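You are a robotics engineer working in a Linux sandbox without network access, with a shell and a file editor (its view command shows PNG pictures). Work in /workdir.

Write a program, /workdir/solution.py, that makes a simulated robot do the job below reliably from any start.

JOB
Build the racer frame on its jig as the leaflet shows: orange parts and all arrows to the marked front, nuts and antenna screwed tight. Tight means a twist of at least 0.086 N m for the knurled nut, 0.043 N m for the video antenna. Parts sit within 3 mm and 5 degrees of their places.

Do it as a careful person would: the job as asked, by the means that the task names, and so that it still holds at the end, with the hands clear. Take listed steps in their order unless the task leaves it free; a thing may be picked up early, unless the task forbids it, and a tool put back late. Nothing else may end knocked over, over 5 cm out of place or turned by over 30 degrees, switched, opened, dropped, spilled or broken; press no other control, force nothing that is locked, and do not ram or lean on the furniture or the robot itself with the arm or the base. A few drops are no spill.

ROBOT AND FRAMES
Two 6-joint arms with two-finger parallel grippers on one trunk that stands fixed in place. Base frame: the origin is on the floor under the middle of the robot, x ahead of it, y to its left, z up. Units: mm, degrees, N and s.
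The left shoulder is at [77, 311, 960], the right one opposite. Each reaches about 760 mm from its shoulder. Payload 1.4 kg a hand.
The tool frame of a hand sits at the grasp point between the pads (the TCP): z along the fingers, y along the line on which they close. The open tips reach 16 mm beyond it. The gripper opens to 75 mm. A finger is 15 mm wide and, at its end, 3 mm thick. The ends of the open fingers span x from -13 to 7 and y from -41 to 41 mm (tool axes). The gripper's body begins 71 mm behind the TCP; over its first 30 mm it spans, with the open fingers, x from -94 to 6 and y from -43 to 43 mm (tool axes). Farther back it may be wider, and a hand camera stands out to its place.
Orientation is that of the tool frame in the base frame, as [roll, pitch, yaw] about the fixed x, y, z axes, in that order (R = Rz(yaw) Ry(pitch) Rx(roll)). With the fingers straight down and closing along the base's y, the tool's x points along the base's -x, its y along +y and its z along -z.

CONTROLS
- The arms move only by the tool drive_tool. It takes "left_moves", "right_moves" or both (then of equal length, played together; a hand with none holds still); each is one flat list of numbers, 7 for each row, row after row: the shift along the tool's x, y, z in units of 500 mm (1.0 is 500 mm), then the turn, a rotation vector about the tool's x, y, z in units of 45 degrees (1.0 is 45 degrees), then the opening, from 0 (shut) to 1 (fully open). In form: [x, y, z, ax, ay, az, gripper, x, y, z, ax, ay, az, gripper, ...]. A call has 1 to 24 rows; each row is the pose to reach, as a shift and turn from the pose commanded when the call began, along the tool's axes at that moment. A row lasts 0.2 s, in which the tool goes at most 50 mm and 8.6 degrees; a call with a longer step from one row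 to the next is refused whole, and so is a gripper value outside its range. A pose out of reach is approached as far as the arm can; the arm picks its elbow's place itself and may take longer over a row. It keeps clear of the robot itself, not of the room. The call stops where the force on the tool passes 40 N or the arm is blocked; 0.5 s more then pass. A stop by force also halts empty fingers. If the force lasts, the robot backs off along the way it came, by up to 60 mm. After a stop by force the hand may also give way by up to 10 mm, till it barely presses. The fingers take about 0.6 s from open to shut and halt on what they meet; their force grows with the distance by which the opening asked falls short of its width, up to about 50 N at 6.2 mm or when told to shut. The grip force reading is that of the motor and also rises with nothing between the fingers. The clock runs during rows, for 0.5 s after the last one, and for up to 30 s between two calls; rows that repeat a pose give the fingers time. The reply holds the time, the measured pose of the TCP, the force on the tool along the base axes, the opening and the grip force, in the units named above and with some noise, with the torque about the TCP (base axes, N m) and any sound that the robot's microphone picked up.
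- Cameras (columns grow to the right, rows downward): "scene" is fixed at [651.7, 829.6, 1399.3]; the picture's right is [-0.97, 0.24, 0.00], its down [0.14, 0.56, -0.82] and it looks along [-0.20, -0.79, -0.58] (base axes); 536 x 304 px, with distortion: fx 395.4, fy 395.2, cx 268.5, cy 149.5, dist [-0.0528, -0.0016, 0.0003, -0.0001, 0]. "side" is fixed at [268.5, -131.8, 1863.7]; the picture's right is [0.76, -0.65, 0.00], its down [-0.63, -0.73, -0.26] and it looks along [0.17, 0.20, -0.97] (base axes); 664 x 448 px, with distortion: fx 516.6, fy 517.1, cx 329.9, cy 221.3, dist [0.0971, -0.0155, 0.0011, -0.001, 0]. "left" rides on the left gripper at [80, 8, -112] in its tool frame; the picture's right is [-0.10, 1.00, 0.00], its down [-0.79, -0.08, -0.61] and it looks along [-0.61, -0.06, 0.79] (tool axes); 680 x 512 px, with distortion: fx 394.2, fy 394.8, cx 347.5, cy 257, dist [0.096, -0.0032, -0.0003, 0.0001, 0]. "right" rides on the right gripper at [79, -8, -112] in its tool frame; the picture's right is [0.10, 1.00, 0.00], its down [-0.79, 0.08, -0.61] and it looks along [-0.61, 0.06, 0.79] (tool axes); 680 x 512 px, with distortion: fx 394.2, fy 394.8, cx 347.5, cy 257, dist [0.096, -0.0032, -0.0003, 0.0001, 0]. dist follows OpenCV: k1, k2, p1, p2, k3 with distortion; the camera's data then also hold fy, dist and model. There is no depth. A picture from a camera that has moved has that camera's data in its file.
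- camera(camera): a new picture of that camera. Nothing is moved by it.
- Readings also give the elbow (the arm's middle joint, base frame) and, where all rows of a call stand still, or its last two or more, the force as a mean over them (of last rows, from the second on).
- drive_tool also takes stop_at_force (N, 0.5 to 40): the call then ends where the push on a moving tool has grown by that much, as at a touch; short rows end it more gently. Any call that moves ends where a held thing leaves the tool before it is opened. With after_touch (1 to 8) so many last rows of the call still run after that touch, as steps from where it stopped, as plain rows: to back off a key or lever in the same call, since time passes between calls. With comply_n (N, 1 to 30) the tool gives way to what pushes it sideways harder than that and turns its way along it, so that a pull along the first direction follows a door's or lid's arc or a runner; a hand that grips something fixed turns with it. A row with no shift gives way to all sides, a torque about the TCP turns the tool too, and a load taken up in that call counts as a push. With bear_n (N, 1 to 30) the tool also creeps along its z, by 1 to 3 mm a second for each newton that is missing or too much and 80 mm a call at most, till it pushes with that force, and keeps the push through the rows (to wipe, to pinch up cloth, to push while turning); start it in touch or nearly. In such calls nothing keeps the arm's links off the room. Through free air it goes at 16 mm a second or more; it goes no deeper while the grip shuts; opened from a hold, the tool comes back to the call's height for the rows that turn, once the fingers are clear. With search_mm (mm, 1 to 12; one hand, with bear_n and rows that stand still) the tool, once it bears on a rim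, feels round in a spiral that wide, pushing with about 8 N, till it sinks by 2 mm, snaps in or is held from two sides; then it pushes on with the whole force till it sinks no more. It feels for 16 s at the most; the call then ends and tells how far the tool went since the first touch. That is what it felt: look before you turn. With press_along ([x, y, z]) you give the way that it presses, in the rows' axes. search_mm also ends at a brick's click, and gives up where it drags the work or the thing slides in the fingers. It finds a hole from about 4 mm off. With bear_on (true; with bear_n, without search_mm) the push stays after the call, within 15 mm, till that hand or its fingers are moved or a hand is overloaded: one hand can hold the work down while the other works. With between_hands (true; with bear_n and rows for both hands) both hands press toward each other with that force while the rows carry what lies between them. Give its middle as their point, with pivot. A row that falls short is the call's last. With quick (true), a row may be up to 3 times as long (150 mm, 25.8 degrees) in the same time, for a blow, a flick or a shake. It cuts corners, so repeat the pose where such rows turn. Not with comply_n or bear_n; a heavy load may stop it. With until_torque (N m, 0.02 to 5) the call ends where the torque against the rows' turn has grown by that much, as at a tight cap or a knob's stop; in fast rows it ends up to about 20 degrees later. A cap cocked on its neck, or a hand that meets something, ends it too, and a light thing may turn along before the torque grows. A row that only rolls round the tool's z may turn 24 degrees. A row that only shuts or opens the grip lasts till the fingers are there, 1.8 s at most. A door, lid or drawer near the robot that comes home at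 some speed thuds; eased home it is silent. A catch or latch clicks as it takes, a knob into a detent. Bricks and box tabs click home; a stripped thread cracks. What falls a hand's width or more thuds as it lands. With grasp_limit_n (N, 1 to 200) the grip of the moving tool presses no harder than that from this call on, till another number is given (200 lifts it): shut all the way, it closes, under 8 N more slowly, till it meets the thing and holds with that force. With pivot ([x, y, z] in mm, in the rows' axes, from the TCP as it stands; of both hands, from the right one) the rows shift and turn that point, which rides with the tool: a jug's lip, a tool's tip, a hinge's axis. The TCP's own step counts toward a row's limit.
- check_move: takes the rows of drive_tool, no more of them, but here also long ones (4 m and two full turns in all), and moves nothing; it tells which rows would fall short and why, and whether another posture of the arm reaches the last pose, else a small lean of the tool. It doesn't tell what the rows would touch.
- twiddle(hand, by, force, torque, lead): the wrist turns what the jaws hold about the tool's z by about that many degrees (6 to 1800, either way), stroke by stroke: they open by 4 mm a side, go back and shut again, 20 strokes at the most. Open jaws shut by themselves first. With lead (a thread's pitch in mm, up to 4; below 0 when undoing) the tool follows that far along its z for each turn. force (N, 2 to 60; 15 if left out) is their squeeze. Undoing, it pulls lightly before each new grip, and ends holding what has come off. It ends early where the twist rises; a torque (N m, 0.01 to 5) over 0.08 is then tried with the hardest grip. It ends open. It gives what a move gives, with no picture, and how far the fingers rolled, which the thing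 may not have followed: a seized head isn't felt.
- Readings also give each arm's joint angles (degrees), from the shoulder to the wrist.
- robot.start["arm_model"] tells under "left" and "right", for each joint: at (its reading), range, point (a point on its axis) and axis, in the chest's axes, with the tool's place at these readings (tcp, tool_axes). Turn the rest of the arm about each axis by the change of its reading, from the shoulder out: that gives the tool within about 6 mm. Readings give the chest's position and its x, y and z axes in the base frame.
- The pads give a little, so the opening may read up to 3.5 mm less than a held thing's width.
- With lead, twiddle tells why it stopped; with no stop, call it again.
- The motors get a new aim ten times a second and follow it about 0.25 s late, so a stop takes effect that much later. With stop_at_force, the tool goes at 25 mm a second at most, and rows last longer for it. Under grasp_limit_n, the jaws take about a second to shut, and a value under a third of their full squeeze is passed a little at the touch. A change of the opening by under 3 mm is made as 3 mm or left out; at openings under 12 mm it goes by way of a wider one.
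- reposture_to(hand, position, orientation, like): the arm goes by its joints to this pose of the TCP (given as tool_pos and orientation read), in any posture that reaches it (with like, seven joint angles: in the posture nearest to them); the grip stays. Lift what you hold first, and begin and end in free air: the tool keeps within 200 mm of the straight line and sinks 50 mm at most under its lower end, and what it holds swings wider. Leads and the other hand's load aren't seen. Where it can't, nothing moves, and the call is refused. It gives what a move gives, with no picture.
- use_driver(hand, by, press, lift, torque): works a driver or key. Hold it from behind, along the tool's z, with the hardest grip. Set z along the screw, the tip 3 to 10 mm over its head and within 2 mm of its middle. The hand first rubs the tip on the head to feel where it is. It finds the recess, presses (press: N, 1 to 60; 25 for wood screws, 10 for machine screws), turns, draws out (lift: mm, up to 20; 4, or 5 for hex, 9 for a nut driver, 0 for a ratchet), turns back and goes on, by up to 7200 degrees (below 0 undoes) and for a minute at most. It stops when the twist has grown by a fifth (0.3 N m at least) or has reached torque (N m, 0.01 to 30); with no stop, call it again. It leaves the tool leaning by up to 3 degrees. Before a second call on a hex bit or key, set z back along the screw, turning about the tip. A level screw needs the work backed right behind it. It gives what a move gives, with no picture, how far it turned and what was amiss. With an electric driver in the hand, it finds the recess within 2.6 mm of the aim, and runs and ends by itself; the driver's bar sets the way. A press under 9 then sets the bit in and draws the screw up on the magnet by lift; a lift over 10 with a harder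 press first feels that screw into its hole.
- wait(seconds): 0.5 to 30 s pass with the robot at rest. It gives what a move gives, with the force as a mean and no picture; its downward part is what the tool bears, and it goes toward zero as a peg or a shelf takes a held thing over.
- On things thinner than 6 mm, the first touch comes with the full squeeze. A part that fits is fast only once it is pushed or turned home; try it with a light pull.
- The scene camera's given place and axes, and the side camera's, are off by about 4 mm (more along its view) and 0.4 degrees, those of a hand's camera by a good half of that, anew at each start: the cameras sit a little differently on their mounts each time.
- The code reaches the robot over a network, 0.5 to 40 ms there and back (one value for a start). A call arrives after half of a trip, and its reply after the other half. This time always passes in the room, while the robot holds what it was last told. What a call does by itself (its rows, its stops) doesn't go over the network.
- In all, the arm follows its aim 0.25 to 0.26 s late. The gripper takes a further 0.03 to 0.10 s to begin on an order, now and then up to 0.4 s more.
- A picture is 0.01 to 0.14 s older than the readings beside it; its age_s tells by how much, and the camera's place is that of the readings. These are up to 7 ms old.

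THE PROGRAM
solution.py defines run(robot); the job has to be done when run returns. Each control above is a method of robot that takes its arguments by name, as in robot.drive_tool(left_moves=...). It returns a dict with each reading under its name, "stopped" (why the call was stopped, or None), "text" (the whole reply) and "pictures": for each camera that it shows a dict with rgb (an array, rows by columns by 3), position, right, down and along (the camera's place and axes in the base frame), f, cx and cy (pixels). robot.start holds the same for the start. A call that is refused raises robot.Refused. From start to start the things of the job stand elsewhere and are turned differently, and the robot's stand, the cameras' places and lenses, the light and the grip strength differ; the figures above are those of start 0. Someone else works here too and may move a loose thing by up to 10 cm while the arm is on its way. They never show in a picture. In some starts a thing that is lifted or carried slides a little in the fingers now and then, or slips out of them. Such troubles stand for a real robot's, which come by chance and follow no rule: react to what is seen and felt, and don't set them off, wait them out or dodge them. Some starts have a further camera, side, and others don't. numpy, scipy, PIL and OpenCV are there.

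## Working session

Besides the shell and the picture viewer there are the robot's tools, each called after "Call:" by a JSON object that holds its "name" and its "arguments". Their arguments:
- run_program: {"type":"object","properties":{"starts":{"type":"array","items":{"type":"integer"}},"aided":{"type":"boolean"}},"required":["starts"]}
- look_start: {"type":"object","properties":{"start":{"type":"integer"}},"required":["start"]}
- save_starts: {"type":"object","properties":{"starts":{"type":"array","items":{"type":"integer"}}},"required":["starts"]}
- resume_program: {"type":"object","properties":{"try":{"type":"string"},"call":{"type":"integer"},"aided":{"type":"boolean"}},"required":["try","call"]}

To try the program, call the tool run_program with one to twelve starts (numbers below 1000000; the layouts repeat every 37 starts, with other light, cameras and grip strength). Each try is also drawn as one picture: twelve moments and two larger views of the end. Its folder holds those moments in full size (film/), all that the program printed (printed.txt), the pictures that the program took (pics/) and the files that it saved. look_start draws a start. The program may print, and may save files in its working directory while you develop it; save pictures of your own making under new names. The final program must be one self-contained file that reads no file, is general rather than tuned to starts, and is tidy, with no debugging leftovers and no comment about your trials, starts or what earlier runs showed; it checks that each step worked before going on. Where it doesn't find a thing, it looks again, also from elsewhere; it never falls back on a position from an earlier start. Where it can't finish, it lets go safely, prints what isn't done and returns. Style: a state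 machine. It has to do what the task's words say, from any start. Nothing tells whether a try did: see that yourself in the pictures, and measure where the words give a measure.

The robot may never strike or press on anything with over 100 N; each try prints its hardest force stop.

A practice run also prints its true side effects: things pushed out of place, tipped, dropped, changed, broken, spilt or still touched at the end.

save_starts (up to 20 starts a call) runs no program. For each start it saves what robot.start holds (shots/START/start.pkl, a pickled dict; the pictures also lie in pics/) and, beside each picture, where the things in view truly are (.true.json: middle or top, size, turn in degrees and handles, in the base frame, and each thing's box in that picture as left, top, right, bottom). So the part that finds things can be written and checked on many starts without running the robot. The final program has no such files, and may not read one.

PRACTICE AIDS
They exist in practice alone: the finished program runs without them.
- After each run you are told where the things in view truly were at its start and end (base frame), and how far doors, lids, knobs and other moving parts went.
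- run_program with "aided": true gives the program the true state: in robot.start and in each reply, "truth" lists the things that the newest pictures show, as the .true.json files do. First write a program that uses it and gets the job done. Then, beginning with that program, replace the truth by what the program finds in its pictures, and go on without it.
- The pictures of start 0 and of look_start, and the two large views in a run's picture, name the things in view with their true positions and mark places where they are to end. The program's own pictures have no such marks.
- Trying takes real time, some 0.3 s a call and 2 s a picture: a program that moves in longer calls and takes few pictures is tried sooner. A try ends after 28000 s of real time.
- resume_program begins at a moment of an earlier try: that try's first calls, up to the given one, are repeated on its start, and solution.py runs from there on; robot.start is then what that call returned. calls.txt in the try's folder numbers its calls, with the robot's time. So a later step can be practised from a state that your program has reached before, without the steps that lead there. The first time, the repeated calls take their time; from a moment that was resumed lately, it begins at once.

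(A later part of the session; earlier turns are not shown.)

```bash
cd /workdir; python3 - <<'E'
import cv2,glob,numpy as np
fs=sorted(glob.glob('runs/034_start542/pics/*.png'))
i=[k for k,f in enumerate(fs) if '535_left' in f][0]
sel=fs[i:i+12]
ims=[]
for f in sel:
    im=cv2.resize(cv2.imread(f),(510,384)); cv2.putText(im,f.split('/')[-1],(5,20),0,0.7,(0,255,255),2); ims.append(im)
cv2.imwrite('/tmp/m542.png',np.vstack([np.hstack(ims[k:k+4]) for k in (0,4,8)]))
E
cat src/60_world.py
```

```text
# ---------------------------------------------------------------- the bench as it is known

MAT_LEVEL = -11.0
SEEN_WELL, SEEN_BADLY = 0.55, 0.36


def on_board(points, margin=0.0):
    x, y = np.asarray(points)[..., 0], np.asarray(points)[..., 1]
    return (np.abs(x + 30) < 150 + margin) & (np.abs(y) < 340 + margin)


def ground(points, margin=0.0):
    return np.where(on_board(points, margin), 0.0, MAT_LEVEL)


def support(points, margin=0.0):
    """The level of the highest fixed top under any of some points."""
    x, y = points[:, 0], points[:, 1]
    tops = [top for x0, x1, middle, top in RAILS
            if ((x > x0 - margin) & (x < x1 + margin) & (np.abs(y - middle) < 4 + margin)).any()]
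    return max(tops, default=ground(points, margin).max())


def doubt_about(T, point, mm, degrees):
    """Covariance in T's own frame of shifts and turns along the world's axes about its point."""
    return carry(spread(np.array(mm), np.array(degrees)), inv(T) @ pose(apply(T, point)))


def find_board(robot):
    """The board's pose in the base frame, from the fixed cameras."""
    shape = Shape()
    shape.add(board_shape(), np.eye(4))
    shape.add(base_shape(), np.eye(4))
    shape.edges = np.vstack([shape.edges[shape.edges[:, 2] < 0.1], shape.edges[shape.edges[:, 2] > 0.1][::6]])
    shape.spots = np.vstack([shape.spots[shape.spots[:, 6] >= MAT], shape.spots[shape.spots[:, 6] < MAT][::5]])
    best = None
    for name in ("scene", "side"):
        if name not in robot.start["pictures"]:
            continue
        view = View(robot.start["pictures"][name])
        guess = Guess(shape, inv(view.given) @ shift(520, 0, 740), spread(np.array([80, 100, 10]), np.array([0.3, 0.3, 3])))
        view.sight(guess, [])
        guess = view.locate(guess, [], 8000, 4)
        if best is None or guess.quality > best[0]:
            best = guess.quality, view.given @ guess.T
    note('board', best[0], twist(best[1]))  #D
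    return best[1]


class World:
    """The board, the parts and the two arms: one Kalman filter, fed by the hands' pictures."""

    def __init__(self, robot):
        self.robot = robot
        self.board, self.slab = board_shape(), Shape()
        self.slab.slab(oblong(-140, SLAB_FRONT + 5, -740, 740), SLAB_BOTTOM, SLAB_TOP + 5)
        self.kinds = all_kinds()
        counts = dict(orange=2, blue=2, nut=4)
        self.things = [Thing(kind) for key, kind in self.kinds.items() for _ in range(counts.get(key, 1))]
        self.frame = Thing(Kind("bottom plate", base_shape(), GREY, 30, [], [((0, 0, 99), (0,), 1, (1,), 0)], [(0, 0, 19)]))
        leaflet = [(145 + 0.7 * z, y, z - 11) for y in range(-270, 271, 15) for z in range(0, 271, 15)]
        tray = [(x, y, 15) for x in range(135, 270, 15) for y in range(240, 390, 15)]
        rim = [(-180, y, 0) for y in range(-340, 341, 3)] + [(x, y, 0) for x in range(-180, 121, 3) for y in (-340, 340)]
        self.fixtures = np.vstack([self.board.cloud(self.board.solids[1:]), leaflet, tray, rim])
        place = find_board(robot)
        self.arms = left, right = [Arm(robot, hand, place) for hand in ("left", "right")]
        left.other, right.other = right, left
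        self.estimates = [left, right, self.frame] + self.things
        ends = np.cumsum([estimate.SIZE for estimate in self.estimates])
        self.cov = np.zeros((ends[-1], ends[-1]))
        for estimate, end in zip(self.estimates, ends):
            estimate.join(self.cov, end - estimate.SIZE)
        self.frame.T, self.frame.goal = np.eye(4), np.eye(4)
        self.built, self.kept_clear = [self.frame], None
        self.disturb()

    def lying(self):
        return [thing for thing in [self.frame] + self.things if thing.lying]

    def missing(self):
        return [thing for thing in self.things if thing.T is None]

    def mounted(self):
        return [thing for thing in self.lying() if thing.goal is not None]

    def build_in(self, thing):
        """From now on a seated thing goes where the frame goes."""
        thing.goal = blend(thing.goal, inv(self.frame.T) @ thing.T, 0.7)
        self.built.append(thing)

    def set_free(self, thing):
        """A thing on the frame is followed on its own again; it may have turned anywhere within its play."""
        if thing in self.built:
            self.built.remove(thing)
        thing.loosen(carry(spread(0.3, np.array([0.3, 0.3, 2.2])), pose(thing.kind.holes.mean(0))))

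    def tie(self):
        """Puts the built-in things on their seats, with no more doubt than their play on the pins."""
        for thing in self.built[1:]:
            A = adjoint(inv(thing.goal))
            thing.T = self.frame.T @ thing.goal
            self.cov[thing.at] = A @ self.cov[self.frame.at]
            self.cov[:, thing.at] = self.cov[:, self.frame.at] @ A.T
            thing.loosen(self.play(thing))

    @staticmethod
    def play(thing):
        return carry(spread(0.35, np.array([0.5, 0.5, 1.0])), pose(thing.kind.holes.mean(0)))

    def frame_share(self, fits):
        """How well the fits show the frame with all that is built on it; a glimpse counts neither for nor against."""
        shown = [fits[thing] for thing in self.built if thing in fits]
        return np.average([SEEN_WELL] + [g.share for g in shown], weights=[128] + [len(g.edges) for g in shown])

    def on_pins(self, thing):
        """Whether a thing's holes are where its seat has them; a threaded thing may stand on its thread's top."""
        thread = thing.kind.thread
        off = apply(inv(self.frame.T) @ thing.T, thing.kind.holes) - apply(thing.goal, thing.kind.holes)
        return np.linalg.norm(off[:, :2], axis=1).max() < 2.2 and off[:, 2].max() < (thread.length + 2.2 if thread else 1.5)

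    def disturb(self, tilt=0.15):
        """Allows for what a touch may have done to the frame and the parts on it."""
        H = np.zeros((len(self.cov), 6))
        for thing in self.mounted():
            H[thing.at] = adjoint(inv(thing.T) @ shift(z=19))
            thing.loosen(doubt_about(thing.T, thing.kind.middle, [0.2, 0.2, 0.1], [0.2, 0.2, 0.4]) * (thing is not self.frame))
        self.cov += H @ spread(np.array([0.4, 0.4, 0.1 + 0.25 * tilt]), np.array([tilt, 0.4 * tilt, 0.3])) @ H.T

    def obstacles(self, but=()):
        return np.vstack([self.fixtures] + [apply(t.T, t.kind.cloud) for t in self.lying() if t not in but])

    def placed(self, thing):
        """The pose of a thing (None: of the board) in the world, and how all the errors move it."""
        H = np.zeros((6, len(self.cov)))
        if thing is None:
            return np.eye(4), H
        H[:, thing.at] = np.eye(6)
        if not thing.holder:
            return thing.T, H
        tool, J = thing.holder.model(thing.holder.read)
        H[:, thing.holder.at] = adjoint(inv(thing.T)) @ J
        return tool @ thing.T, H

    def expected(self, arm, thing):
        """The same in the frame of an arm's camera."""
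        T, H = self.placed(thing)
        tool, J = arm.model(arm.read)
        H[:, arm.at] -= adjoint(inv(T) @ tool) @ J
        return inv(tool @ arm.mount) @ T, H

    def look(self, *arms, wanted=None):
        """Takes a picture with each of some arms and learns from them. Gives each thing's best fit."""
        views = [arm.picture() for arm in arms]
        for arm in self.arms:
            arm.age()
        for thing in self.things:
            if thing.T is not None:
                thing.loosen(doubt_about(thing.T, thing.kind.middle, 0.1, 0.1) * (4 if thing.holder else 1))
        self.tie()
        fits = {}
        for arm, view in zip(arms, views):
            for thing, guess in self.study(arm, view, wanted).items():
                if len(guess.edges) > 11 and guess.share > getattr(fits.get(thing), "share", 0):
                    fits[thing] = guess
        return fits

    def study(self, arm, view, wanted):
        """Fits the board and all things to one picture."""
        T, H = self.expected(arm, None)
        board = Guess(self.board, T, H @ self.cov @ H.T)
        other = arm.other
        own = arm.finger_bodies(inv(arm.mount)) + [(self.slab, T @ arm.stand)]
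        view.fingers = own + other.finger_bodies(T @ other.tool)
        balls = other.balls(other.tool[None], other.opening)[0, :-4]
        view.balls = np.column_stack([apply(T, balls[:, :3]), balls[:, 3]])
        places = {thing: self.placed(thing) for thing in [self.frame] + self.things if thing.T is not None}
        guesses = {thing: Guess(thing.kind.shape, T @ P, thing.cov if thing is arm.held else H @ self.cov @ H.T)
                   for thing, (P, H) in places.items() if view.within(apply(T @ P, thing.kind.middle), -150)}
        free = {thing: guess for thing, guess in guesses.items() if thing is not arm.held}

        def bodies(but=None):
            return [(g.shape, g.T) for g in (board, *guesses.values()) if g is not but]

        def sight_all():
            for g in (board, *guesses.values()):
                view.sight(g, bodies(g))

        sight_all()
        if not self.place_camera(arm, view, board, [g for thing, g in free.items() if thing.lying]):
            note('  camera not placed', arm.hand)  #D
            if np.trace(board.doubt[3:, 3:]) > (1.0 * DEG) ** 2:
                film(view, [board, *guesses.values()], arm, self)  #D
                return {}
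        for thing, guess in free.items():
            guess.T = guess.prior = board.T @ places[thing][0]
        view.fingers = own + other.finger_bodies(board.T @ other.tool)
        if np.abs(np.subtract(*(view.project(apply(B, arm.tool[:3, 3] * [1, 1, 0])) for B in (board.T, T)))).max() > 5:
            sight_all()
        board.prior, board.doubt = board.T, board.cov
        view.refine(board, (1.2, 0.8))
        if self.frame in guesses and self.follow_frame(view, guesses, carry(board.doubt, inv(self.frame.T))) > 1.5:
            sight_all()
        for thing, guess in guesses.items():
            slack = carry(board.doubt, inv(places[thing][0])) * (thing in free)
            if thing not in self.built:
                guesses[thing] = self.follow(view, thing, guess, slack, bodies(guess), thing is wanted or bool(thing.holder))
            elif self.frame in guesses:
                view.refine(guess, (1.5, 1.2, 0.8))
        gone = [thing for thing, g in guesses.items() if self.gone(thing, g, thing is wanted)
                or thing is wanted and thing.goal is None and not thing.holder and g.exposed > 0.6
                and self.mistaken(view, thing.kind, g, bodies(g))]
        shown = {thing: g for thing, g in {None: board, **guesses}.items()
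                 if g.evidence and g.share > SEEN_BADLY and len(g.edges) > 11 and thing not in gone}
        self.learn(arm, view, shown)
        board.T, H = self.expected(arm, None)
        board.cov = H @ self.cov @ H.T
        note('look', arm.hand, 'board', board.share, len(board.edges), 'moved', twist(inv(T @ arm.tool) @ board.T @ arm.tool) * [1, 1, 1, 57, 57, 57], ' '.join(f'{t.kind.name[:5]}:{g.share:.2f}/{g.tint:.1f}/{len(g.edges)}' for t, g in guesses.items() if len(g.edges) > 11))  #D
        for thing in gone:
            note('  gone', thing.kind.name)  #D
            del guesses[thing]
            thing.lose()
        for thing in sorted(self.missing(), key=lambda t: t is not wanted):
            guess = self.find(view, board, thing, bodies(), thing is wanted)
            if guess:
                guesses[thing] = guess
        film(view, [board, *guesses.values()], arm, self)  #D
        return guesses

    def learn(self, arm, view, fits):
        """The filter's update with the fits in one picture."""
        if not fits:
            return
        informations, pulls = zip(*(view.testimony(guess) for guess in fits.values()))
        information, total = block_diag(*informations), np.zeros(len(self.cov))
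        for _ in range(3):
            poses, H = zip(*(self.expected(arm, thing) for thing in fits))
            H = np.vstack(H)
            away = np.concatenate([twist(inv(T) @ guess.T) for T, guess in zip(poses, fits.values())])
            gain = self.cov @ H.T @ np.linalg.inv(np.eye(len(H)) + information @ H @ self.cov @ H.T)
            step = gain @ (np.concatenate(pulls) + information @ (away + H @ total)) - total
            total = total + step
            for estimate in self.estimates:
                estimate.correct(step[estimate.at])
        cov = self.cov - gain @ information @ H @ self.cov
        self.cov[:] = (cov + cov.T) / 2
        for thing, guess in fits.items():
            if thing:
                thing.near = min(thing.near, norm(apply(guess.T, thing.kind.middle)))

    @staticmethod
    def place_camera(arm, view, board, guesses):
        """Searches the camera's pose with all that lies on the board as one rigid thing."""
        scene = board.joined(guesses)
        if len(scene.edges) < 30:
            return False
        turns = math.sqrt(np.trace(board.doubt[3:, 3:])) / DEG
        fit = None
        for widen in (1, 0.2, 2.5):
            other = view.locate(scene, None, int(np.clip(4000 * turns ** 1.5, 500, 16000)), 3, 1.6 * widen * board.doubt)
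            fit = other if fit is None or other.share > fit.share else fit
            if fit.share > 0.62:
                break
        if fit.share < 0.45:
            other = view.locate(scene, None, 12000, 3, board.doubt + carry(arm.ASTRAY, inv(arm.mount @ board.T)))
            if other.share > max(fit.share + 0.12, 0.5):
                note('  astray', arm.hand, fit.share, other.share, twist(arm.mount @ board.T @ inv(arm.mount @ other.T)) * [1, 1, 1, 57, 57, 57])  #D
                fit = other
                arm.loosen(block_diag(np.zeros((24, 24)), arm.ASTRAY))
        if fit.share < (0.5 if turns > 1 else 0.36):
            return False
        board.T, board.cov = fit.T, 3 * fit.cov
        return True

    def follow_frame(self, view, guesses, slack):
        """Brings the guesses of the frame and of all on it onto the picture, as one. Tells by how far."""
        frame = guesses[self.frame]
        whole = frame.joined([guesses[thing] for thing in self.built[1:] if thing in guesses])
        fit = self.follow(view, self.frame, whole, slack, None, True)
        step = fit.T @ inv(frame.T)
        for thing in set(self.mounted()) & set(guesses):
            guess = guesses[thing]
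            guess.T = guess.prior = step @ guess.T
            if thing in self.built:
                guess.doubt = 3 * carry(fit.cov, inv(thing.goal)) + self.play(thing)
        return norm(fit.T[:3, 3] - whole.T[:3, 3]) + angle_between(fit.T, whole.T)

    @staticmethod
    def follow(view, thing, guess, slack, bodies, matters):
        """Brings a guess onto its thing, searching wider if it matters and isn't there."""
        cov = guess.doubt + slack + carry(spread(0.2, 0.2), pose(thing.kind.middle))
        fit = view.locate(guess, None, 300 if matters else 120, 2 if matters else 1, 2 * cov)
        if fit.share < (0.66 if thing.holder else 0.6 if matters else SEEN_BADLY) and len(guess.edges) > 25:
            wide = carry(spread(3, 6), pose(guess.edges[:, :3].mean(0)))
            other = view.locate(guess, bodies, 3000, 3, cov + wide)
            if other.share > max(fit.share + 0.1, SEEN_WELL) and len(other.edges) > 0.6 * len(fit.edges):
                note('  jumped', thing.kind.name, fit.share, other.share, twist(inv(guess.T) @ other.T) * [1, 1, 1, 57, 57, 57])  #D
                thing.loosen(wide)
                return other
        return fit

    def mistaken(self, view, kind, guess, bodies):
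        """Whether a kind that looks much like this one, and is still loose, explains more of the place."""
        if len(guess.edges) < 25 or not any(t.kind is kind.rival and t.goal is None for t in self.things):
            return False
        fits = [Guess(k.shape, guess.T, spread(0.5, 0.5)) for k in (kind, kind.rival)]
        for fit in fits:
            view.sight(fit, bodies)
            view.refine(fit, (1.2, 0.8))
        by_colour = 0.5 * (kind.colour != kind.rival.colour)
        own, rival = ((fit.share - 0.3) * len(fit.edges) / len(guess.edges) + by_colour * fit.tint for fit in fits)
        note('  rival', kind.name, own, rival)  #D
        return rival > own + 0.02

    @staticmethod
    def gone(thing, guess, wanted):
        if thing.holder or thing.goal is not None or len(guess.edges) < 25:
            return False
        if wanted:
            maybe_tipped = thing.kind.radius < 10 and guess.exposed > 0.7 and guess.share < 0.74
            return maybe_tipped or guess.exposed > 0.3 and guess.quality < 0.65
        return guess.exposed > 0.7 and guess.share < SEEN_BADLY and guess.quality < 0.5

    def find(self, view, board, thing, bodies, thorough):
        """Looks all over a picture for a thing whose place isn't known."""
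        kind = thing.kind
        best = None
        for rests in (kind.rests[:1], kind.rests[1:kind.usual], kind.rests[kind.usual:] if thorough else []):
            for T in self.candidates(view, board, kind, rests, bodies):
                guess = self.fit_resting(view, board, kind, T, bodies)
                if guess and (best is None or guess.quality > best.quality):
                    best = guess
            if best and best.quality > 0.95 and kind.twin:
                break
        if best is None or best.share < SEEN_WELL or best.quality < 0.8:
            return None
        T = inv(board.T) @ best.T
        thing.set(T, 3 * best.cov + carry(board.cov, inv(T)) + carry(spread(0.3, 0.3), pose(kind.middle)))
        thing.near = norm(apply(best.T, kind.middle))
        note('  found', kind.name, T[:3, 3], 'yaw', heading(T), 'lean', lean(T), 'share', best.share, best.tint, best.exposed, 'dist', thing.near)  #D
        return best

    def candidates(self, view, board, kind, rests, bodies):
        """The few poses that best match patches of the kind's colour which nothing explains."""
        eye = inv(board.T)

        def on_level(pixel, z):
            ray = eye[:3, :3] @ view.rays(pixel)[0]
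            return eye[:3, 3] + ray * (z - eye[2, 3]) / min(ray[2], -1e-3)

        scale = view.focal[0] / min(400, norm(on_level(view.centre * [1, 0.5], 0) - eye[:3, 3]))
        taken = [apply(t.T, t.kind.cloud[::7]) for t in self.lying() if kind.colour in t.kind.shape.spots[:, 6]]
        taken = cKDTree(np.vstack(taken + [self.fixtures[:1]])[:, :2])
        found = []
        for pixel in view.peaks(kind.colour, kind.patch * scale, 30) if rests else ():
            point = on_level(pixel, kind.anchor[2])
            seen = apply(board.T, point[None])
            if (not on_board(point, 110) or point[0] > 150 or norm(seen) > 520 or taken.query(point[:2])[0] < 5
                    or not view.uncovered(seen, [body for body in bodies if body[0] is not self.board][-1:])[0]):
                continue
            reach = view.focal[0] / norm(seen) * max(3, 0.95 * kind.patch)
            blur = 2 if reach < 9 else 4
            steps = np.arange(-reach, reach + 1, 0.8 * blur)
            shifts = np.array(list(itertools.product(steps - steps.mean(), repeat=2)))
            for rest in rests:
                anchor = apply(rest, kind.anchor)
                z = support(point + level(circle(kind.radius / 2, 16), 0)) + anchor[2]
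                upright = lean(rest) < 1
                for yaw in range(0, max(1, kind.twin) if upright else 360, 6 if kind.radius > 45 else 10):
                    lie = turn(z=yaw) @ pose(-anchor) @ rest
                    scores = view.sweep(kind.shape, board.T @ pose(on_level(pixel, z)) @ lie, shifts, blur)
                    found.append((scores.max(), pose(on_level(pixel + shifts[scores.argmax()], z)) @ lie))
        chosen = []
        for score, T in sorted(found, key=lambda f: -f[0]):
            if len(chosen) < 3 and score > max(0.75, 0.85 * max(f[0] for f in found)) and all(
                    norm(apply(T, kind.middle) - apply(C, kind.middle)) > 8 or angle_between(T, C) > 25 for C in chosen):
                chosen.append(T)
        return chosen

    def fit_resting(self, view, board, kind, T, bodies):
        """Fits a thing near T: flat on a known level if that agrees, else perched anyhow."""
        def fitted(T, mm, degrees, count):
            guess = Guess(kind.shape, board.T @ T, doubt_about(T, kind.middle, mm, degrees))
            view.sight(guess, bodies)
            return view.locate(guess, bodies, count, 2)

        def on_level(T, z):
            eye, middle = inv(board.T)[:3, 3], apply(T, kind.middle)
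            rise = z - apply(T, kind.cloud)[:, 2].min()
            return pose((middle - eye) * rise / (middle - eye)[2]) @ T

        best = fitted(T, [3, 3, 3], [0.3, 0.3, 4], 500)
        if best.exposed < 0.55:
            return None
        rough = inv(board.T) @ best.T
        middle = apply(rough, kind.middle)
        lies = [(z, on_level(rough, z)) for z in (MAT_LEVEL, 0, 7, 8)]
        lies = [T for z, T in lies if z in (support(apply(T, kind.cloud), m) for m in (-3, 1))]
        if best.share > SEEN_BADLY and lies:
            best = max((fitted(T, [1, 1, 0.3], [0.3, 0.3, 1.5], 100) for T in lies), key=lambda g: g.quality)
        if best.share < 0.7 and kind.radius > 10:
            perched = fitted(T, [4, 4, 5], [11, 11, 8], 4000)
            if perched.share > best.share + 0.07:
                best = perched
        if self.mistaken(view, kind, best, bodies):
            return None
        cloud = apply(inv(board.T) @ best.T, kind.cloud[::3])
        others = [t for t in self.lying() if norm(apply(t.T, t.kind.middle) - middle) < t.kind.radius + kind.radius]
        overlap = max((np.mean(cKDTree(apply(t.T, t.kind.cloud)).query(cloud)[0] < 3) for t in others), default=0)
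        return best if best.exposed > 0.55 and len(best.edges) > 20 and overlap < 0.25 else None
```

View /tmp/m542.png

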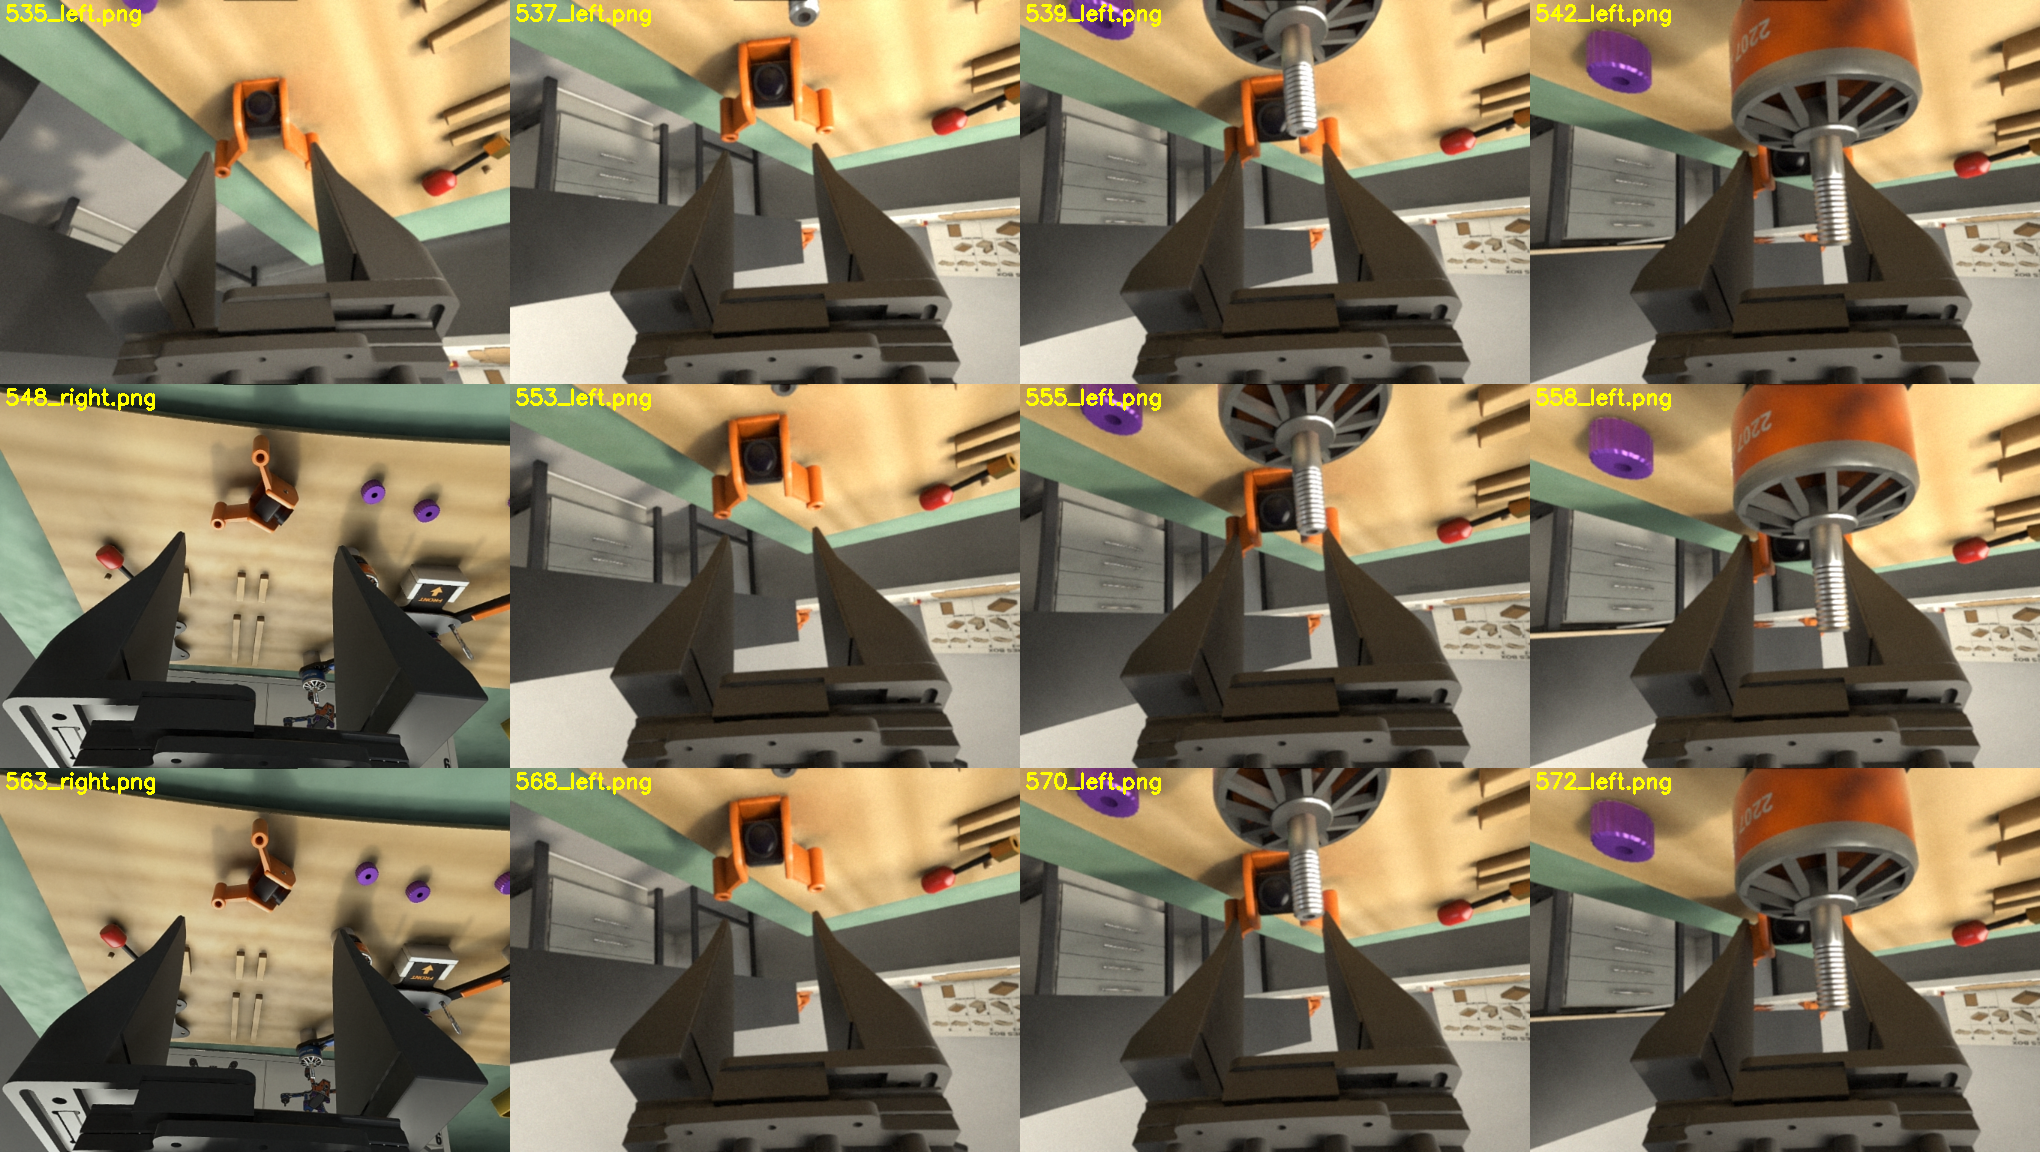

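```bash
cd /workdir; python3 - <<'E'
import cv2,glob,numpy as np
fs=sorted(glob.glob('runs/034_start665/pics/*.png'),key=lambda f:int(f.split('/')[-1].split('_')[0]))
print(len(fs))
sel=fs[60:240:4]
ims=[]
for f in sel[:45]:
    im=cv2.resize(cv2.imread(f),(272,205)); cv2.putText(im,f.split('/')[-1],(5,15),0,0.5,(0,255,255),2); ims.append(im)
while len(ims)%7: ims.append(ims[0]*0)
cv2.imwrite('/tmp/m665.png',np.vstack([np.hstack(ims[k:k+7]) for k in range(0,len(ims),7)]))
E
cat src/70_plan.py
```

```text
432


# ---------------------------------------------------------------- planning

OUTER_TIP, INNER_TIP, STUD = 62.5, 49.5, np.array([32.93, 0, 38.5])
SHAFT, SHAFT_WIDTH = (0, 0, 35), 3.6
REGRASP_COST = 5.0
ARMS_APART = 50


def raised(T, mm):
    return shift(z=mm) @ T


def hand_clearance(tool, opening, obstacles, rises=(0,)):
    """The hand's least distance from the obstacles, at each of some heights over a pose."""
    local = apply(inv(tool), obstacles)
    up, out = tool[2, :3], []
    middle = local - up * np.mean(rises)
    reach = np.abs(up) * np.ptp(rises) + 22
    local = local[(np.abs(middle[:, 0]) < 100 + reach[0]) & (np.abs(middle[:, 1]) < 68 + reach[1])
                  & (middle[:, 2] < 16 + reach[2])]
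    for rise in rises:
        out.append(hand_distance(local - up * rise, opening).min(initial=22))
    return np.array(out)


def pin_tips(thing, seat):
    """For each hole of a thing the tip of its pin, and how far over its seat it meets that."""
    holes = apply(seat, thing.kind.holes)
    far = np.abs(holes[:, :2]).max(1)
    tips = np.where(far > 45, 20 + STUD[2], np.where(far > 21, OUTER_TIP, INNER_TIP))
    return np.column_stack([holes[:, :2], tips]), tips - holes[:, 2]


def entry_height(thing, seat):
    """How far over its seat a thing meets its first and its last pin."""
    heights = pin_tips(thing, seat)[1]
    return heights.max(), heights.min()


class Station:
    """One place where a thing may lie, and what each arm and grasp would cost there."""

    def __init__(self, thing, T, arms, grasps, widths, obstacles, slack, seat=False, extra=0.0):
        self.thing, self.T, self.arms, self.widths, self.seat = thing, T, arms, widths, seat
        self.obstacles, self.extra, self.details = obstacles, extra, {}
        self.poses = T @ thing.kind.twins
        self.tools = tools = self.poses[:, None] @ grasps
        taken = np.arange(len(grasps)) >= len(thing.kind.grasps)
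        self.slack = 1.0 * taken + slack
        top = entry_height(thing, T)[0] + 5 if seat else 10
        slant = np.degrees(np.arccos(np.clip(-tools[..., 2, 2], -1, 1)))
        cost = (np.maximum(slant - 15, 0) / 30) ** 2 + 1.5 * np.maximum(tools[..., 2, 0], 0)
        cost = cost + seat * (0.5 * np.maximum(slant - 44, 0) + 12 * np.maximum(tools[..., 2, 0] - 0.15, 0))
        corners = np.array([hand_corners(w + 8) for w in widths])
        corners = np.einsum("knij,ncj->knci", tools[..., :3, :3], corners) + tools[..., None, :3, 3]
        over = corners[..., 2] - ground(corners, 3)
        tips, rest = over[..., [0, 1, 6, 7]].min(-1), over[..., [2, 3, 4, 5, 8, 9, 10, 11]].min(-1)
        lift = np.clip(np.maximum(0.5 - tips, 8.5 - rest), 0, 9) * taken * (not seat)
        cost = cost + np.where((tips + lift < -0.9) | (rest + lift < 8), np.inf, 1.2 * np.maximum(1.5 - tips - lift, 0) ** 2)
        cost = cost + 6 * np.abs(tools[..., 2, 1]) + 0.5 * lift
        self.cost = np.array([cost] * len(arms))
        self.release = thing.kind.thread.length if thing.kind.thread else 0.0
        for i, arm in enumerate(arms):
            room = np.inf
            for height in (0, top):
                q, left = arm.joints(shift(z=height) @ tools)
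                room = np.minimum(room, np.minimum(left, 0.7 * (arm.elbow_room(q) - 5) + taken * 3))
            self.cost[i] += np.where(room < 1.5, np.inf, 4 * np.exp(-np.maximum(room, 0) / 7))
            if seat and thing.kind.thread:
                self.cost[i] += sum(0.8 * np.roll(room < 1.5, k, 0) for k in range(1, 7))

    def check(self, twin, grasp):
        """Tests one hold for collisions, once. Tells whether that had been done before."""
        if (twin, grasp) in self.details:
            return True
        tool, width = self.tools[twin, grasp], self.widths[grasp]
        slack = self.slack[grasp]
        if self.seat:
            first, last = entry_height(self.thing, self.T)
            rises = self.release + np.r_[0, np.arange(1.5, first + 14, 2.5)]
            gaps = np.minimum(*(hand_clearance(tool, w, self.obstacles, rises) for w in (width, width + 5)))
            gaps = np.minimum.accumulate(gaps[::-1])[::-1] + slack
            usable = (gaps > 0.8) & (rises <= max(self.release, last - 5))
            costs = np.where(usable, 0.2 * rises + 5 / np.maximum(gaps, 0.1) ** 1.5, np.inf)
            cost, detail = costs.min(), rises[costs.argmin()]
        else:
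            around = np.vstack([self.obstacles, apply(self.poses[twin], self.thing.kind.cloud)])
            openings = (width + 13, width + 7)
            gaps = [hand_clearance(tool, w, around, (0, 4, 9, 15, 23, 33)).min() for w in openings]
            gap = min(max(gaps), hand_clearance(tool, width, self.obstacles)[0] + 0.7) + slack
            cost, detail = 5 / gap ** 1.5 if gap > 0.8 else np.inf, openings[int(np.argmax(gaps))]
        self.details[twin, grasp] = detail
        self.cost[:, twin, grasp] += cost
        return False


class Move:
    """One carry: which arm takes the thing how, and where it brings it."""

    def __init__(self, cost, arm, grasp, source, target):
        self.cost, self.arm, self.grasp = cost, arm, grasp
        self.tool, self.opening = source
        self.station, twin = target
        self.thing = self.station.thing
        self.place, self.detail = self.station.poses[twin], self.station.details[twin, grasp]


def free_places(world, thing, obstacles):
    """Poses on bare parts of the board where a thing could be put down for a new grasp."""
    kind = thing.kind
    taken = [obstacles[obstacles[:, 2] > 0.5, :2], circle(40, 20), circle(75, 40), circle(105, 60) * [1, 0.9]]
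    if world.kept_clear is not None:
        taken += [circle(r, 60, world.kept_clear) for r in (15, 30, 45, 60, 75)]
    taken = np.vstack(taken)
    cell, corner = 2.0, np.array([-200.0, -360.0])
    free = on_board(np.stack(np.meshgrid(np.arange(170) * cell + corner[0], np.arange(360) * cell + corner[1],
                                         indexing="ij"), -1), 4).astype(np.uint8)
    i = ((taken - corner) / cell).round().astype(int)
    i = i[((i >= 0) & (i < free.shape)).all(1)]
    free[i[:, 0], i[:, 1]] = 0
    room = cv2.distanceTransform(cv2.erode(free, np.ones((2, 2), np.uint8)), cv2.DIST_L2, 5) * cell
    grid = np.array(list(itertools.product(range(-160, 101, 10), range(-320, 321, 10))), float)
    now = thing.holder.tool @ thing.T if thing.holder else thing.T
    hubs = np.array([apply(now, kind.middle)[:2], (-120, 135), (0, 135), (-120, -140), (-120, -250), (-140, 0)])
    rests = [rest for i, rest in enumerate(kind.rests) if i == 0 or norm(rest[2, :3] - now[2, :3]) < 0.5
             or i < kind.usual and lean(now) > 45 or not kind.twin and lean(now) > 45]
    for rest in rests:
        for yaw in range(0, max(1, kind.twin) if lean(rest) < 1 else 360, 15):
            lie = turn(z=yaw) @ pose(-apply(rest, kind.middle) * [1, 1, 0]) @ rest
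            i = ((grid[:, None] + apply(lie, thin(kind.cloud, 70))[:, :2] - corner) / cell).round().astype(int)
            gaps = room[np.clip(i[..., 0], 0, 169), np.clip(i[..., 1], 0, 359)].min(1)
            value = np.where(gaps < 7, 1e6, 8 * np.maximum(16 - gaps, 0))
            for k in {int(np.argmin(value + np.linalg.norm(grid - hub, axis=1))) for hub in hubs}:
                if gaps[k] >= 7:
                    yield shift(*grid[k]) @ lie, value[k] / 60 + (kind.colour == RED and not kind.twin and lean(rest) < 1)


def plan(world, thing, seat, shun=(), slack=0.0, without=()):
    """The first carry of the cheapest way to get a thing onto its seat (None: out of the way).

    Grasps like those in shun cost more; slack lets the hand come that much nearer to other things.
    """
    kind = thing.kind
    obstacles = world.obstacles(but=[thing, *without])
    arms, grasps, widths, costs = world.arms, kind.grasps, kind.widths, kind.costs
    if thing.holder:
        grasps, widths, costs = np.concatenate([grasps, [inv(thing.T)]]), np.r_[widths, thing.width], np.r_[costs, 0]

    def station(T, **more):
        return Station(thing, T, arms, grasps, widths, obstacles, slack, **more)

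    hold = np.full((2, len(grasps)), np.inf)
    if thing.holder:
        source = None
        hold[arms.index(thing.holder), -1] = 0
    else:
        source = station(thing.T)
        for i, arm in enumerate(arms):
            now = arm.tool
            if norm(now[:3, 3] - apply(thing.T, kind.middle)) < 130:
                source.cost[i] += 0.42 * np.linalg.norm(source.tools[..., :3, :3] - now[:3, :3], axis=(-1, -2)) - 0.8
            for tool in shun:
                source.cost[i] += 3 * (np.abs(source.tools[..., :3, :3] - tool[:3, :3]).max((-1, -2)) < 0.3)
    goals = [station(seat, seat=True)] if seat is not None else []
    move = cheapest(source, hold, [], goals, costs) if goals else None
    if move is None or move.cost > REGRASP_COST + 4:
        stops = [station(T, extra=extra) for T, extra in free_places(world, thing, obstacles)]
        move = cheapest(source, hold, stops, goals, costs) if goals else cheapest(source, hold, [], stops, costs)
    return move


def cheapest(source, hold, stops, goals, costs):
    """Searches chains of up to four carries; collisions are tested only along the best one."""
    stations = stops + goals
    if not goals:
        return None
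    table = np.array([s.cost.min(1) for s in stations])
    extras = np.array([s.extra for s in stations])
    for _ in range(2500):
        holds = [source.cost.min(1) + costs if source else hold]
        reached = []
        for _ in range(4 if stops else 1):
            total = (table + holds[-1]).reshape(len(table), -1)
            reached.append((total.min(1) + extras, total.argmin(1)))
            if stops:
                again = table[:len(stops)] + (reached[-1][0][:len(stops)] + REGRASP_COST)[:, None, None]
                holds.append(again.min(0) + costs)
                reached[-1] += (again.argmin(0),)
        ends = np.array([r[0][len(stops):] for r in reached])
        depth, goal = np.unravel_index(ends.argmin(), ends.shape)
        if not np.isfinite(ends.min()):
            return None
        at, tested = len(stops) + goal, True
        for layer in range(depth, -1, -1):
            arm, grasp = np.unravel_index(reached[layer][1][at], hold.shape)
            target = stations[at]
            before = reached[layer - 1][2][arm, grasp] if layer else None
            twins = []
            for index, place in ((at, target), (before, stations[before] if layer else source)):
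                if place:
                    twins.append(int(place.cost[arm, :, grasp].argmin()))
                    tested &= place.check(twins[-1], grasp)
                    if index is not None:
                        table[index] = place.cost.min(1)
            at = before
        if tested:
            start = (source.tools[twins[1], grasp], source.details[twins[1], grasp]) if source else (None, None)
            return Move(ends.min(), target.arms[arm], grasp, start, (target, twins[0]))
    return None


def centring_hold(world, thing, seat):
    """The arm and the grasp that hold a seated motor by its shaft, best with the fingers shutting across its arm."""
    rows = thing.kind.holds(SHAFT, range(0, 360, 15), SHAFT_WIDTH, (5,), 0, range(-30, 73, 6))
    grasps, widths, _, _ = (np.array(column) for column in zip(*rows))
    station = Station(thing, world.frame.T @ seat, world.arms, grasps, widths + 10, world.obstacles(but=[thing]), -1.0)
    station.cost += 5 * (1 - np.abs(grasps[:, 1, 1]))
    while np.isfinite(station.cost.min()):
        arm, twin, grasp = np.unravel_index(station.cost.argmin(), station.cost.shape)
        if station.check(twin, grasp):
            return world.arms[arm], grasps[grasp]
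    raise Trouble(f"no hand reaches the {thing.kind.name}")


def sweeps(arm, axis, grasp, opening, obstacles):
    """The runs of yaws, each clockwise, through which a hand can swing about an upright axis."""
    yaws = np.arange(180, -181, -5)
    tools = np.array([axis @ turn(z=yaw) @ grasp for yaw in yaws])
    q, room = arm.joints(np.array([tools, shift(z=5) @ tools]))
    free = ((room > 2.5) & (arm.elbow_room(q) > 9)).all(0)
    for i in np.flatnonzero(free):
        free[i] = (hand_clearance(tools[i], opening, obstacles)[0] > 1.2
                   and apply(tools[i], hand_corners(opening))[:, 2].min() > 10)
    return [run for run in np.split(yaws[free], np.flatnonzero(np.diff(yaws[free]) < -5) + 1) if len(run)]


def strain(arm, axis, grasp, yaws):
    """Along a swing about an axis, the degrees summed up of whichever joint has the most to do; big joints count more."""
    q = arm.joints(np.array([axis @ turn(z=yaw) @ grasp for yaw in yaws]))[0]
    steps = np.abs(np.diff(q, axis=0)) / DEG * [2.4, 2.4, 2.4, 2.4, 1.2, 1]
    return np.r_[0, np.cumsum(np.maximum(steps.max(1), np.abs(np.diff(yaws))))]


def orbit(arm, axis, grasp, start, end, pace):
    """The poses of a swing about an axis, so paced that the soft joints keep up with it."""
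    yaws = np.linspace(start, end, 25)
    sums = strain(arm, axis, grasp, yaws)
    return [axis @ turn(z=yaw) @ grasp for yaw in np.interp(eased(sums[-1], pace) * sums[-1], sums, yaws)]


def best_sweep(world, thing, opening):
    """The arm, grasp and yaws that turn a seated thing the fastest with the least lean."""
    kind, options = thing.kind, []
    axis, obstacles = pose((world.frame.T @ thing.goal)[:3, 3]), world.obstacles(but=[thing])
    obstacles = obstacles[np.linalg.norm(obstacles[:, :2] - axis[:2, 3], axis=1) < 260]
    for tilt, arm in itertools.product(range(0, 73, 6), world.arms):
        mid_pad = shift(x=np.clip((tilt - 45) / 11, -2.5, 1.5))
        for hold in kind.holds(kind.touches[0], (0,), kind.widths[0], (kind.thread.depth,), 0, (tilt,)):
            grasp = mid_pad @ hold[0]
            for run in sweeps(arm, axis, grasp, opening, obstacles):
                sums = strain(arm, axis, grasp, run)
                options += [((run[a] - run[b]) / (sums[b] - sums[a] + 90) * (1 - tilt / 250), arm, grasp, run[a], run[b])
                            for a, b in itertools.combinations(range(len(run)), 2) if b - a > 5 and sums[b] - sums[a] < 265]
    if not options:
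        raise Trouble(f"there is no room to turn the {kind.name}")
    return max(options, key=lambda option: option[0])[1:]


def within_reach(arm, tool):
    """The pose itself, or the nearest one toward (or away from) the shoulder that the arm reaches."""
    inward = unit((arm.stand[:3, 3] - tool[:3, 3]) * [1, 1, 0])
    ways = np.array([pose(inward * mm) @ tool for mm in sorted(range(-60, 200, 4), key=abs)])
    room = arm.joints(ways)[1]
    return ways[np.argmax(room > 0.5)] if room.max() > 0.5 else None


def eased(length, step):
    """Shares of a way, slow at both ends, none longer than step."""
    count = max(1, math.ceil(1.45 * length / step))
    t = (np.arange(count) + 1) / count
    return 0.2 * t + 0.8 * (1 - np.cos(math.pi * t)) / 2


def straight(A, B, step=20):
    return [blend(A, B, t) for t in eased(max(norm(B[:3, 3] - A[:3, 3]), 4 * angle_between(A, B)), step)]


def swing(arm, A, B):
    """From A to B by the joints, but never lower than along a straight slope."""
    qa, qb = (backward(arm.reading(T))[0] for T in (A, B))
    length = max(norm(B[:3, 3] - A[:3, 3]) * 1.1, 5.6 * angle_between(A, B), 5 * np.abs(qb - qa).max() / DEG)
    path = []
    for t in eased(length, 42):
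        T = arm.true(forward(qa + (qb - qa) * t)[0])
        higher = within_reach(arm, raised(T, max(0, A[2, 3] + (B[2, 3] - A[2, 3]) * t - T[2, 3])))
        path.append(T if higher is None else higher)
    return path[:-1] + [B]


def route(world, arm, goal, shy=True):
    """A way to a pose, as low as keeps the hand and its load clear (if shy, of the other arm too)."""
    start, obstacles = arm.tool, world.obstacles()
    tree = cKDTree(obstacles) if arm.held else None
    opening = max(arm.opening, arm.grip * OPEN)

    def gap(T):
        points = apply(T, hand_corners(opening))
        least = hand_clearance(T, opening, obstacles)[0]
        if arm.held:
            load = apply(T @ arm.held.T, arm.held.kind.cloud[::4])
            points = np.vstack([points, load])
            least = min(least, tree.query(load, distance_upper_bound=22)[0].min())
        return min(least, (points[:, 2] - ground(points, 10)).min())

    best = None
    ends = min(gap(start), gap(goal), 8)
    apart = min(arm.spacing([start, goal], opening).min() - 5, ARMS_APART)
    top = max(start[2, 3], goal[2, 3])
    for height in (None, top, top + 15, top + 30, top + 50, top + 80, top + 120, top + 170):
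        a, b = (T if height is None else within_reach(arm, raised(T, height - T[2, 3])) for T in (start, goal))
        if a is None or b is None:
            continue
        up, over, down = straight(start, a), swing(arm, a, b), straight(b, goal)
        need = 14 if norm(a[:3, 3] - b[:3, 3]) > 25 or angle_between(a, b) > 12 else ends - 1
        dense = [T for A, B in zip([a] + over, over) for T in between(A, B, 16, 7)]
        spare = min(min(gap(T) for T in dense) - need, min(gap(T) for T in up + down) - ends + 2,
                    (arm.spacing(up + dense + down, opening).min() - apart) * shy)
        if best is None or spare > best[0]:
            best = spare, up * (a is not start) + over + down * (b is not goal)
        if spare >= 0:
            break
    note('  route', arm.hand, 'to', goal[:3, 3], 'spare', best[0], 'height', height, 'rows', len(best[1]))  #D
    return best[1]


def viewpoint(arm, target, distance):
    """A reachable pose from which the hand's camera sees a point, clear of the fingers."""
    ray = arm.mount[:3, 3] + distance * arm.mount[:3, :3] @ unit([0, -0.3, 1])
    bearing = math.degrees(math.atan2(*(np.asarray(target)[:2] - arm.stand[:2, 3])[::-1]))
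    options = [(abs(tilt - 5) / 20 + abs(yaw) / 60, hand_pose(target, yaw, tilt) @ pose(-ray))
               for tilt in range(-20, 51, 5) for yaw in (0, bearing / 2, bearing)]
    room = arm.joints(np.array([T for _, T in options]))[1]
    value = np.array([cost for cost, _ in options]) + np.maximum(8 - room, 0)
    return options[value.argmin()][1] if room[value.argmin()] > 0 else None


def lookouts(world, arm, work, points):
    """Poses from which the idle arm's camera sees some points while the other hand works there, best first."""
    worker, target = arm.other, points.mean(0)
    rays = [mm * unit([u, v, 1]) for mm in (190, 240, 300, 370) for u in (-0.42, 0, 0.42) for v in (-0.33, -0.08)]
    turned = np.array([hand_pose(target, yaw, tilt) for yaw in range(-150, 151, 15) for tilt in range(0, 61, 10)])
    tools = np.concatenate([[arm.tool]] + [turned @ pose(-apply(arm.mount, ray)) for ray in rays])
    room = arm.joints(tools)[1]
    tools, room = (a[(room > 1) & (tools[:, 2, 3] > 55) & ((tools @ arm.mount)[:, 2, 3] > 85)] for a in (tools, room))
    cameras = tools @ arm.mount
    sight = target - cameras[:, :3, 3]
    own = unit(target - (work[0] @ worker.mount)[:3, 3])
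    apart = arm.spacing(tools, OPEN, np.array(work))
    cost = (np.linalg.norm(sight, axis=1) / 110 + 2.5 * (unit(sight) @ own) ** 2 + 12 * (unit(sight)[:, 2] + 0.55) ** 2
            + 1.5 * np.exp(-room / 6) + np.maximum(75 - apart, 0) / 25
            + np.minimum(np.linalg.norm(tools[:, :3, 3] - arm.tool[:3, 3], axis=1), 100) / 200)
    balls, obstacles = worker.balls(work[0][None], worker.opening)[0, :-4], world.obstacles()
    options = []
    for i in np.flatnonzero(apart > ARMS_APART)[np.argsort(cost[apart > ARMS_APART])][:150]:
        if len(options) > 8 and cost[i] > min(options)[0] + 0.5:
            break
        T = inv(cameras[i])
        seen = apply(T, points)
        fingers = worker.finger_bodies(T @ work[0]) + arm.finger_bodies(inv(arm.mount), OPEN)
        lost = (hidden(seen, fingers, 1) | behind_balls(seen, np.column_stack([apply(T, balls[:, :3]), balls[:, 3]]))
                | (np.abs(seen[:, :2]) > seen[:, 2:] * [0.75, 0.55]).any(1))
        if hand_clearance(tools[i], OPEN, obstacles)[0] > 20:
            options.append((cost[i] + 5 * lost.mean(), i))
    i = min(options)[1] if options else 0  #D
    note('  lookout', arm.hand, tdesc(tools[i]), 'sight', sight[i], 'cos', float(unit(sight[i]) @ own), 'cost', min(options, default=[0])[0], cost[i], 'apart', apart[i], len(options))  #D
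    return [tools[i] for _, i in sorted(options)]
```

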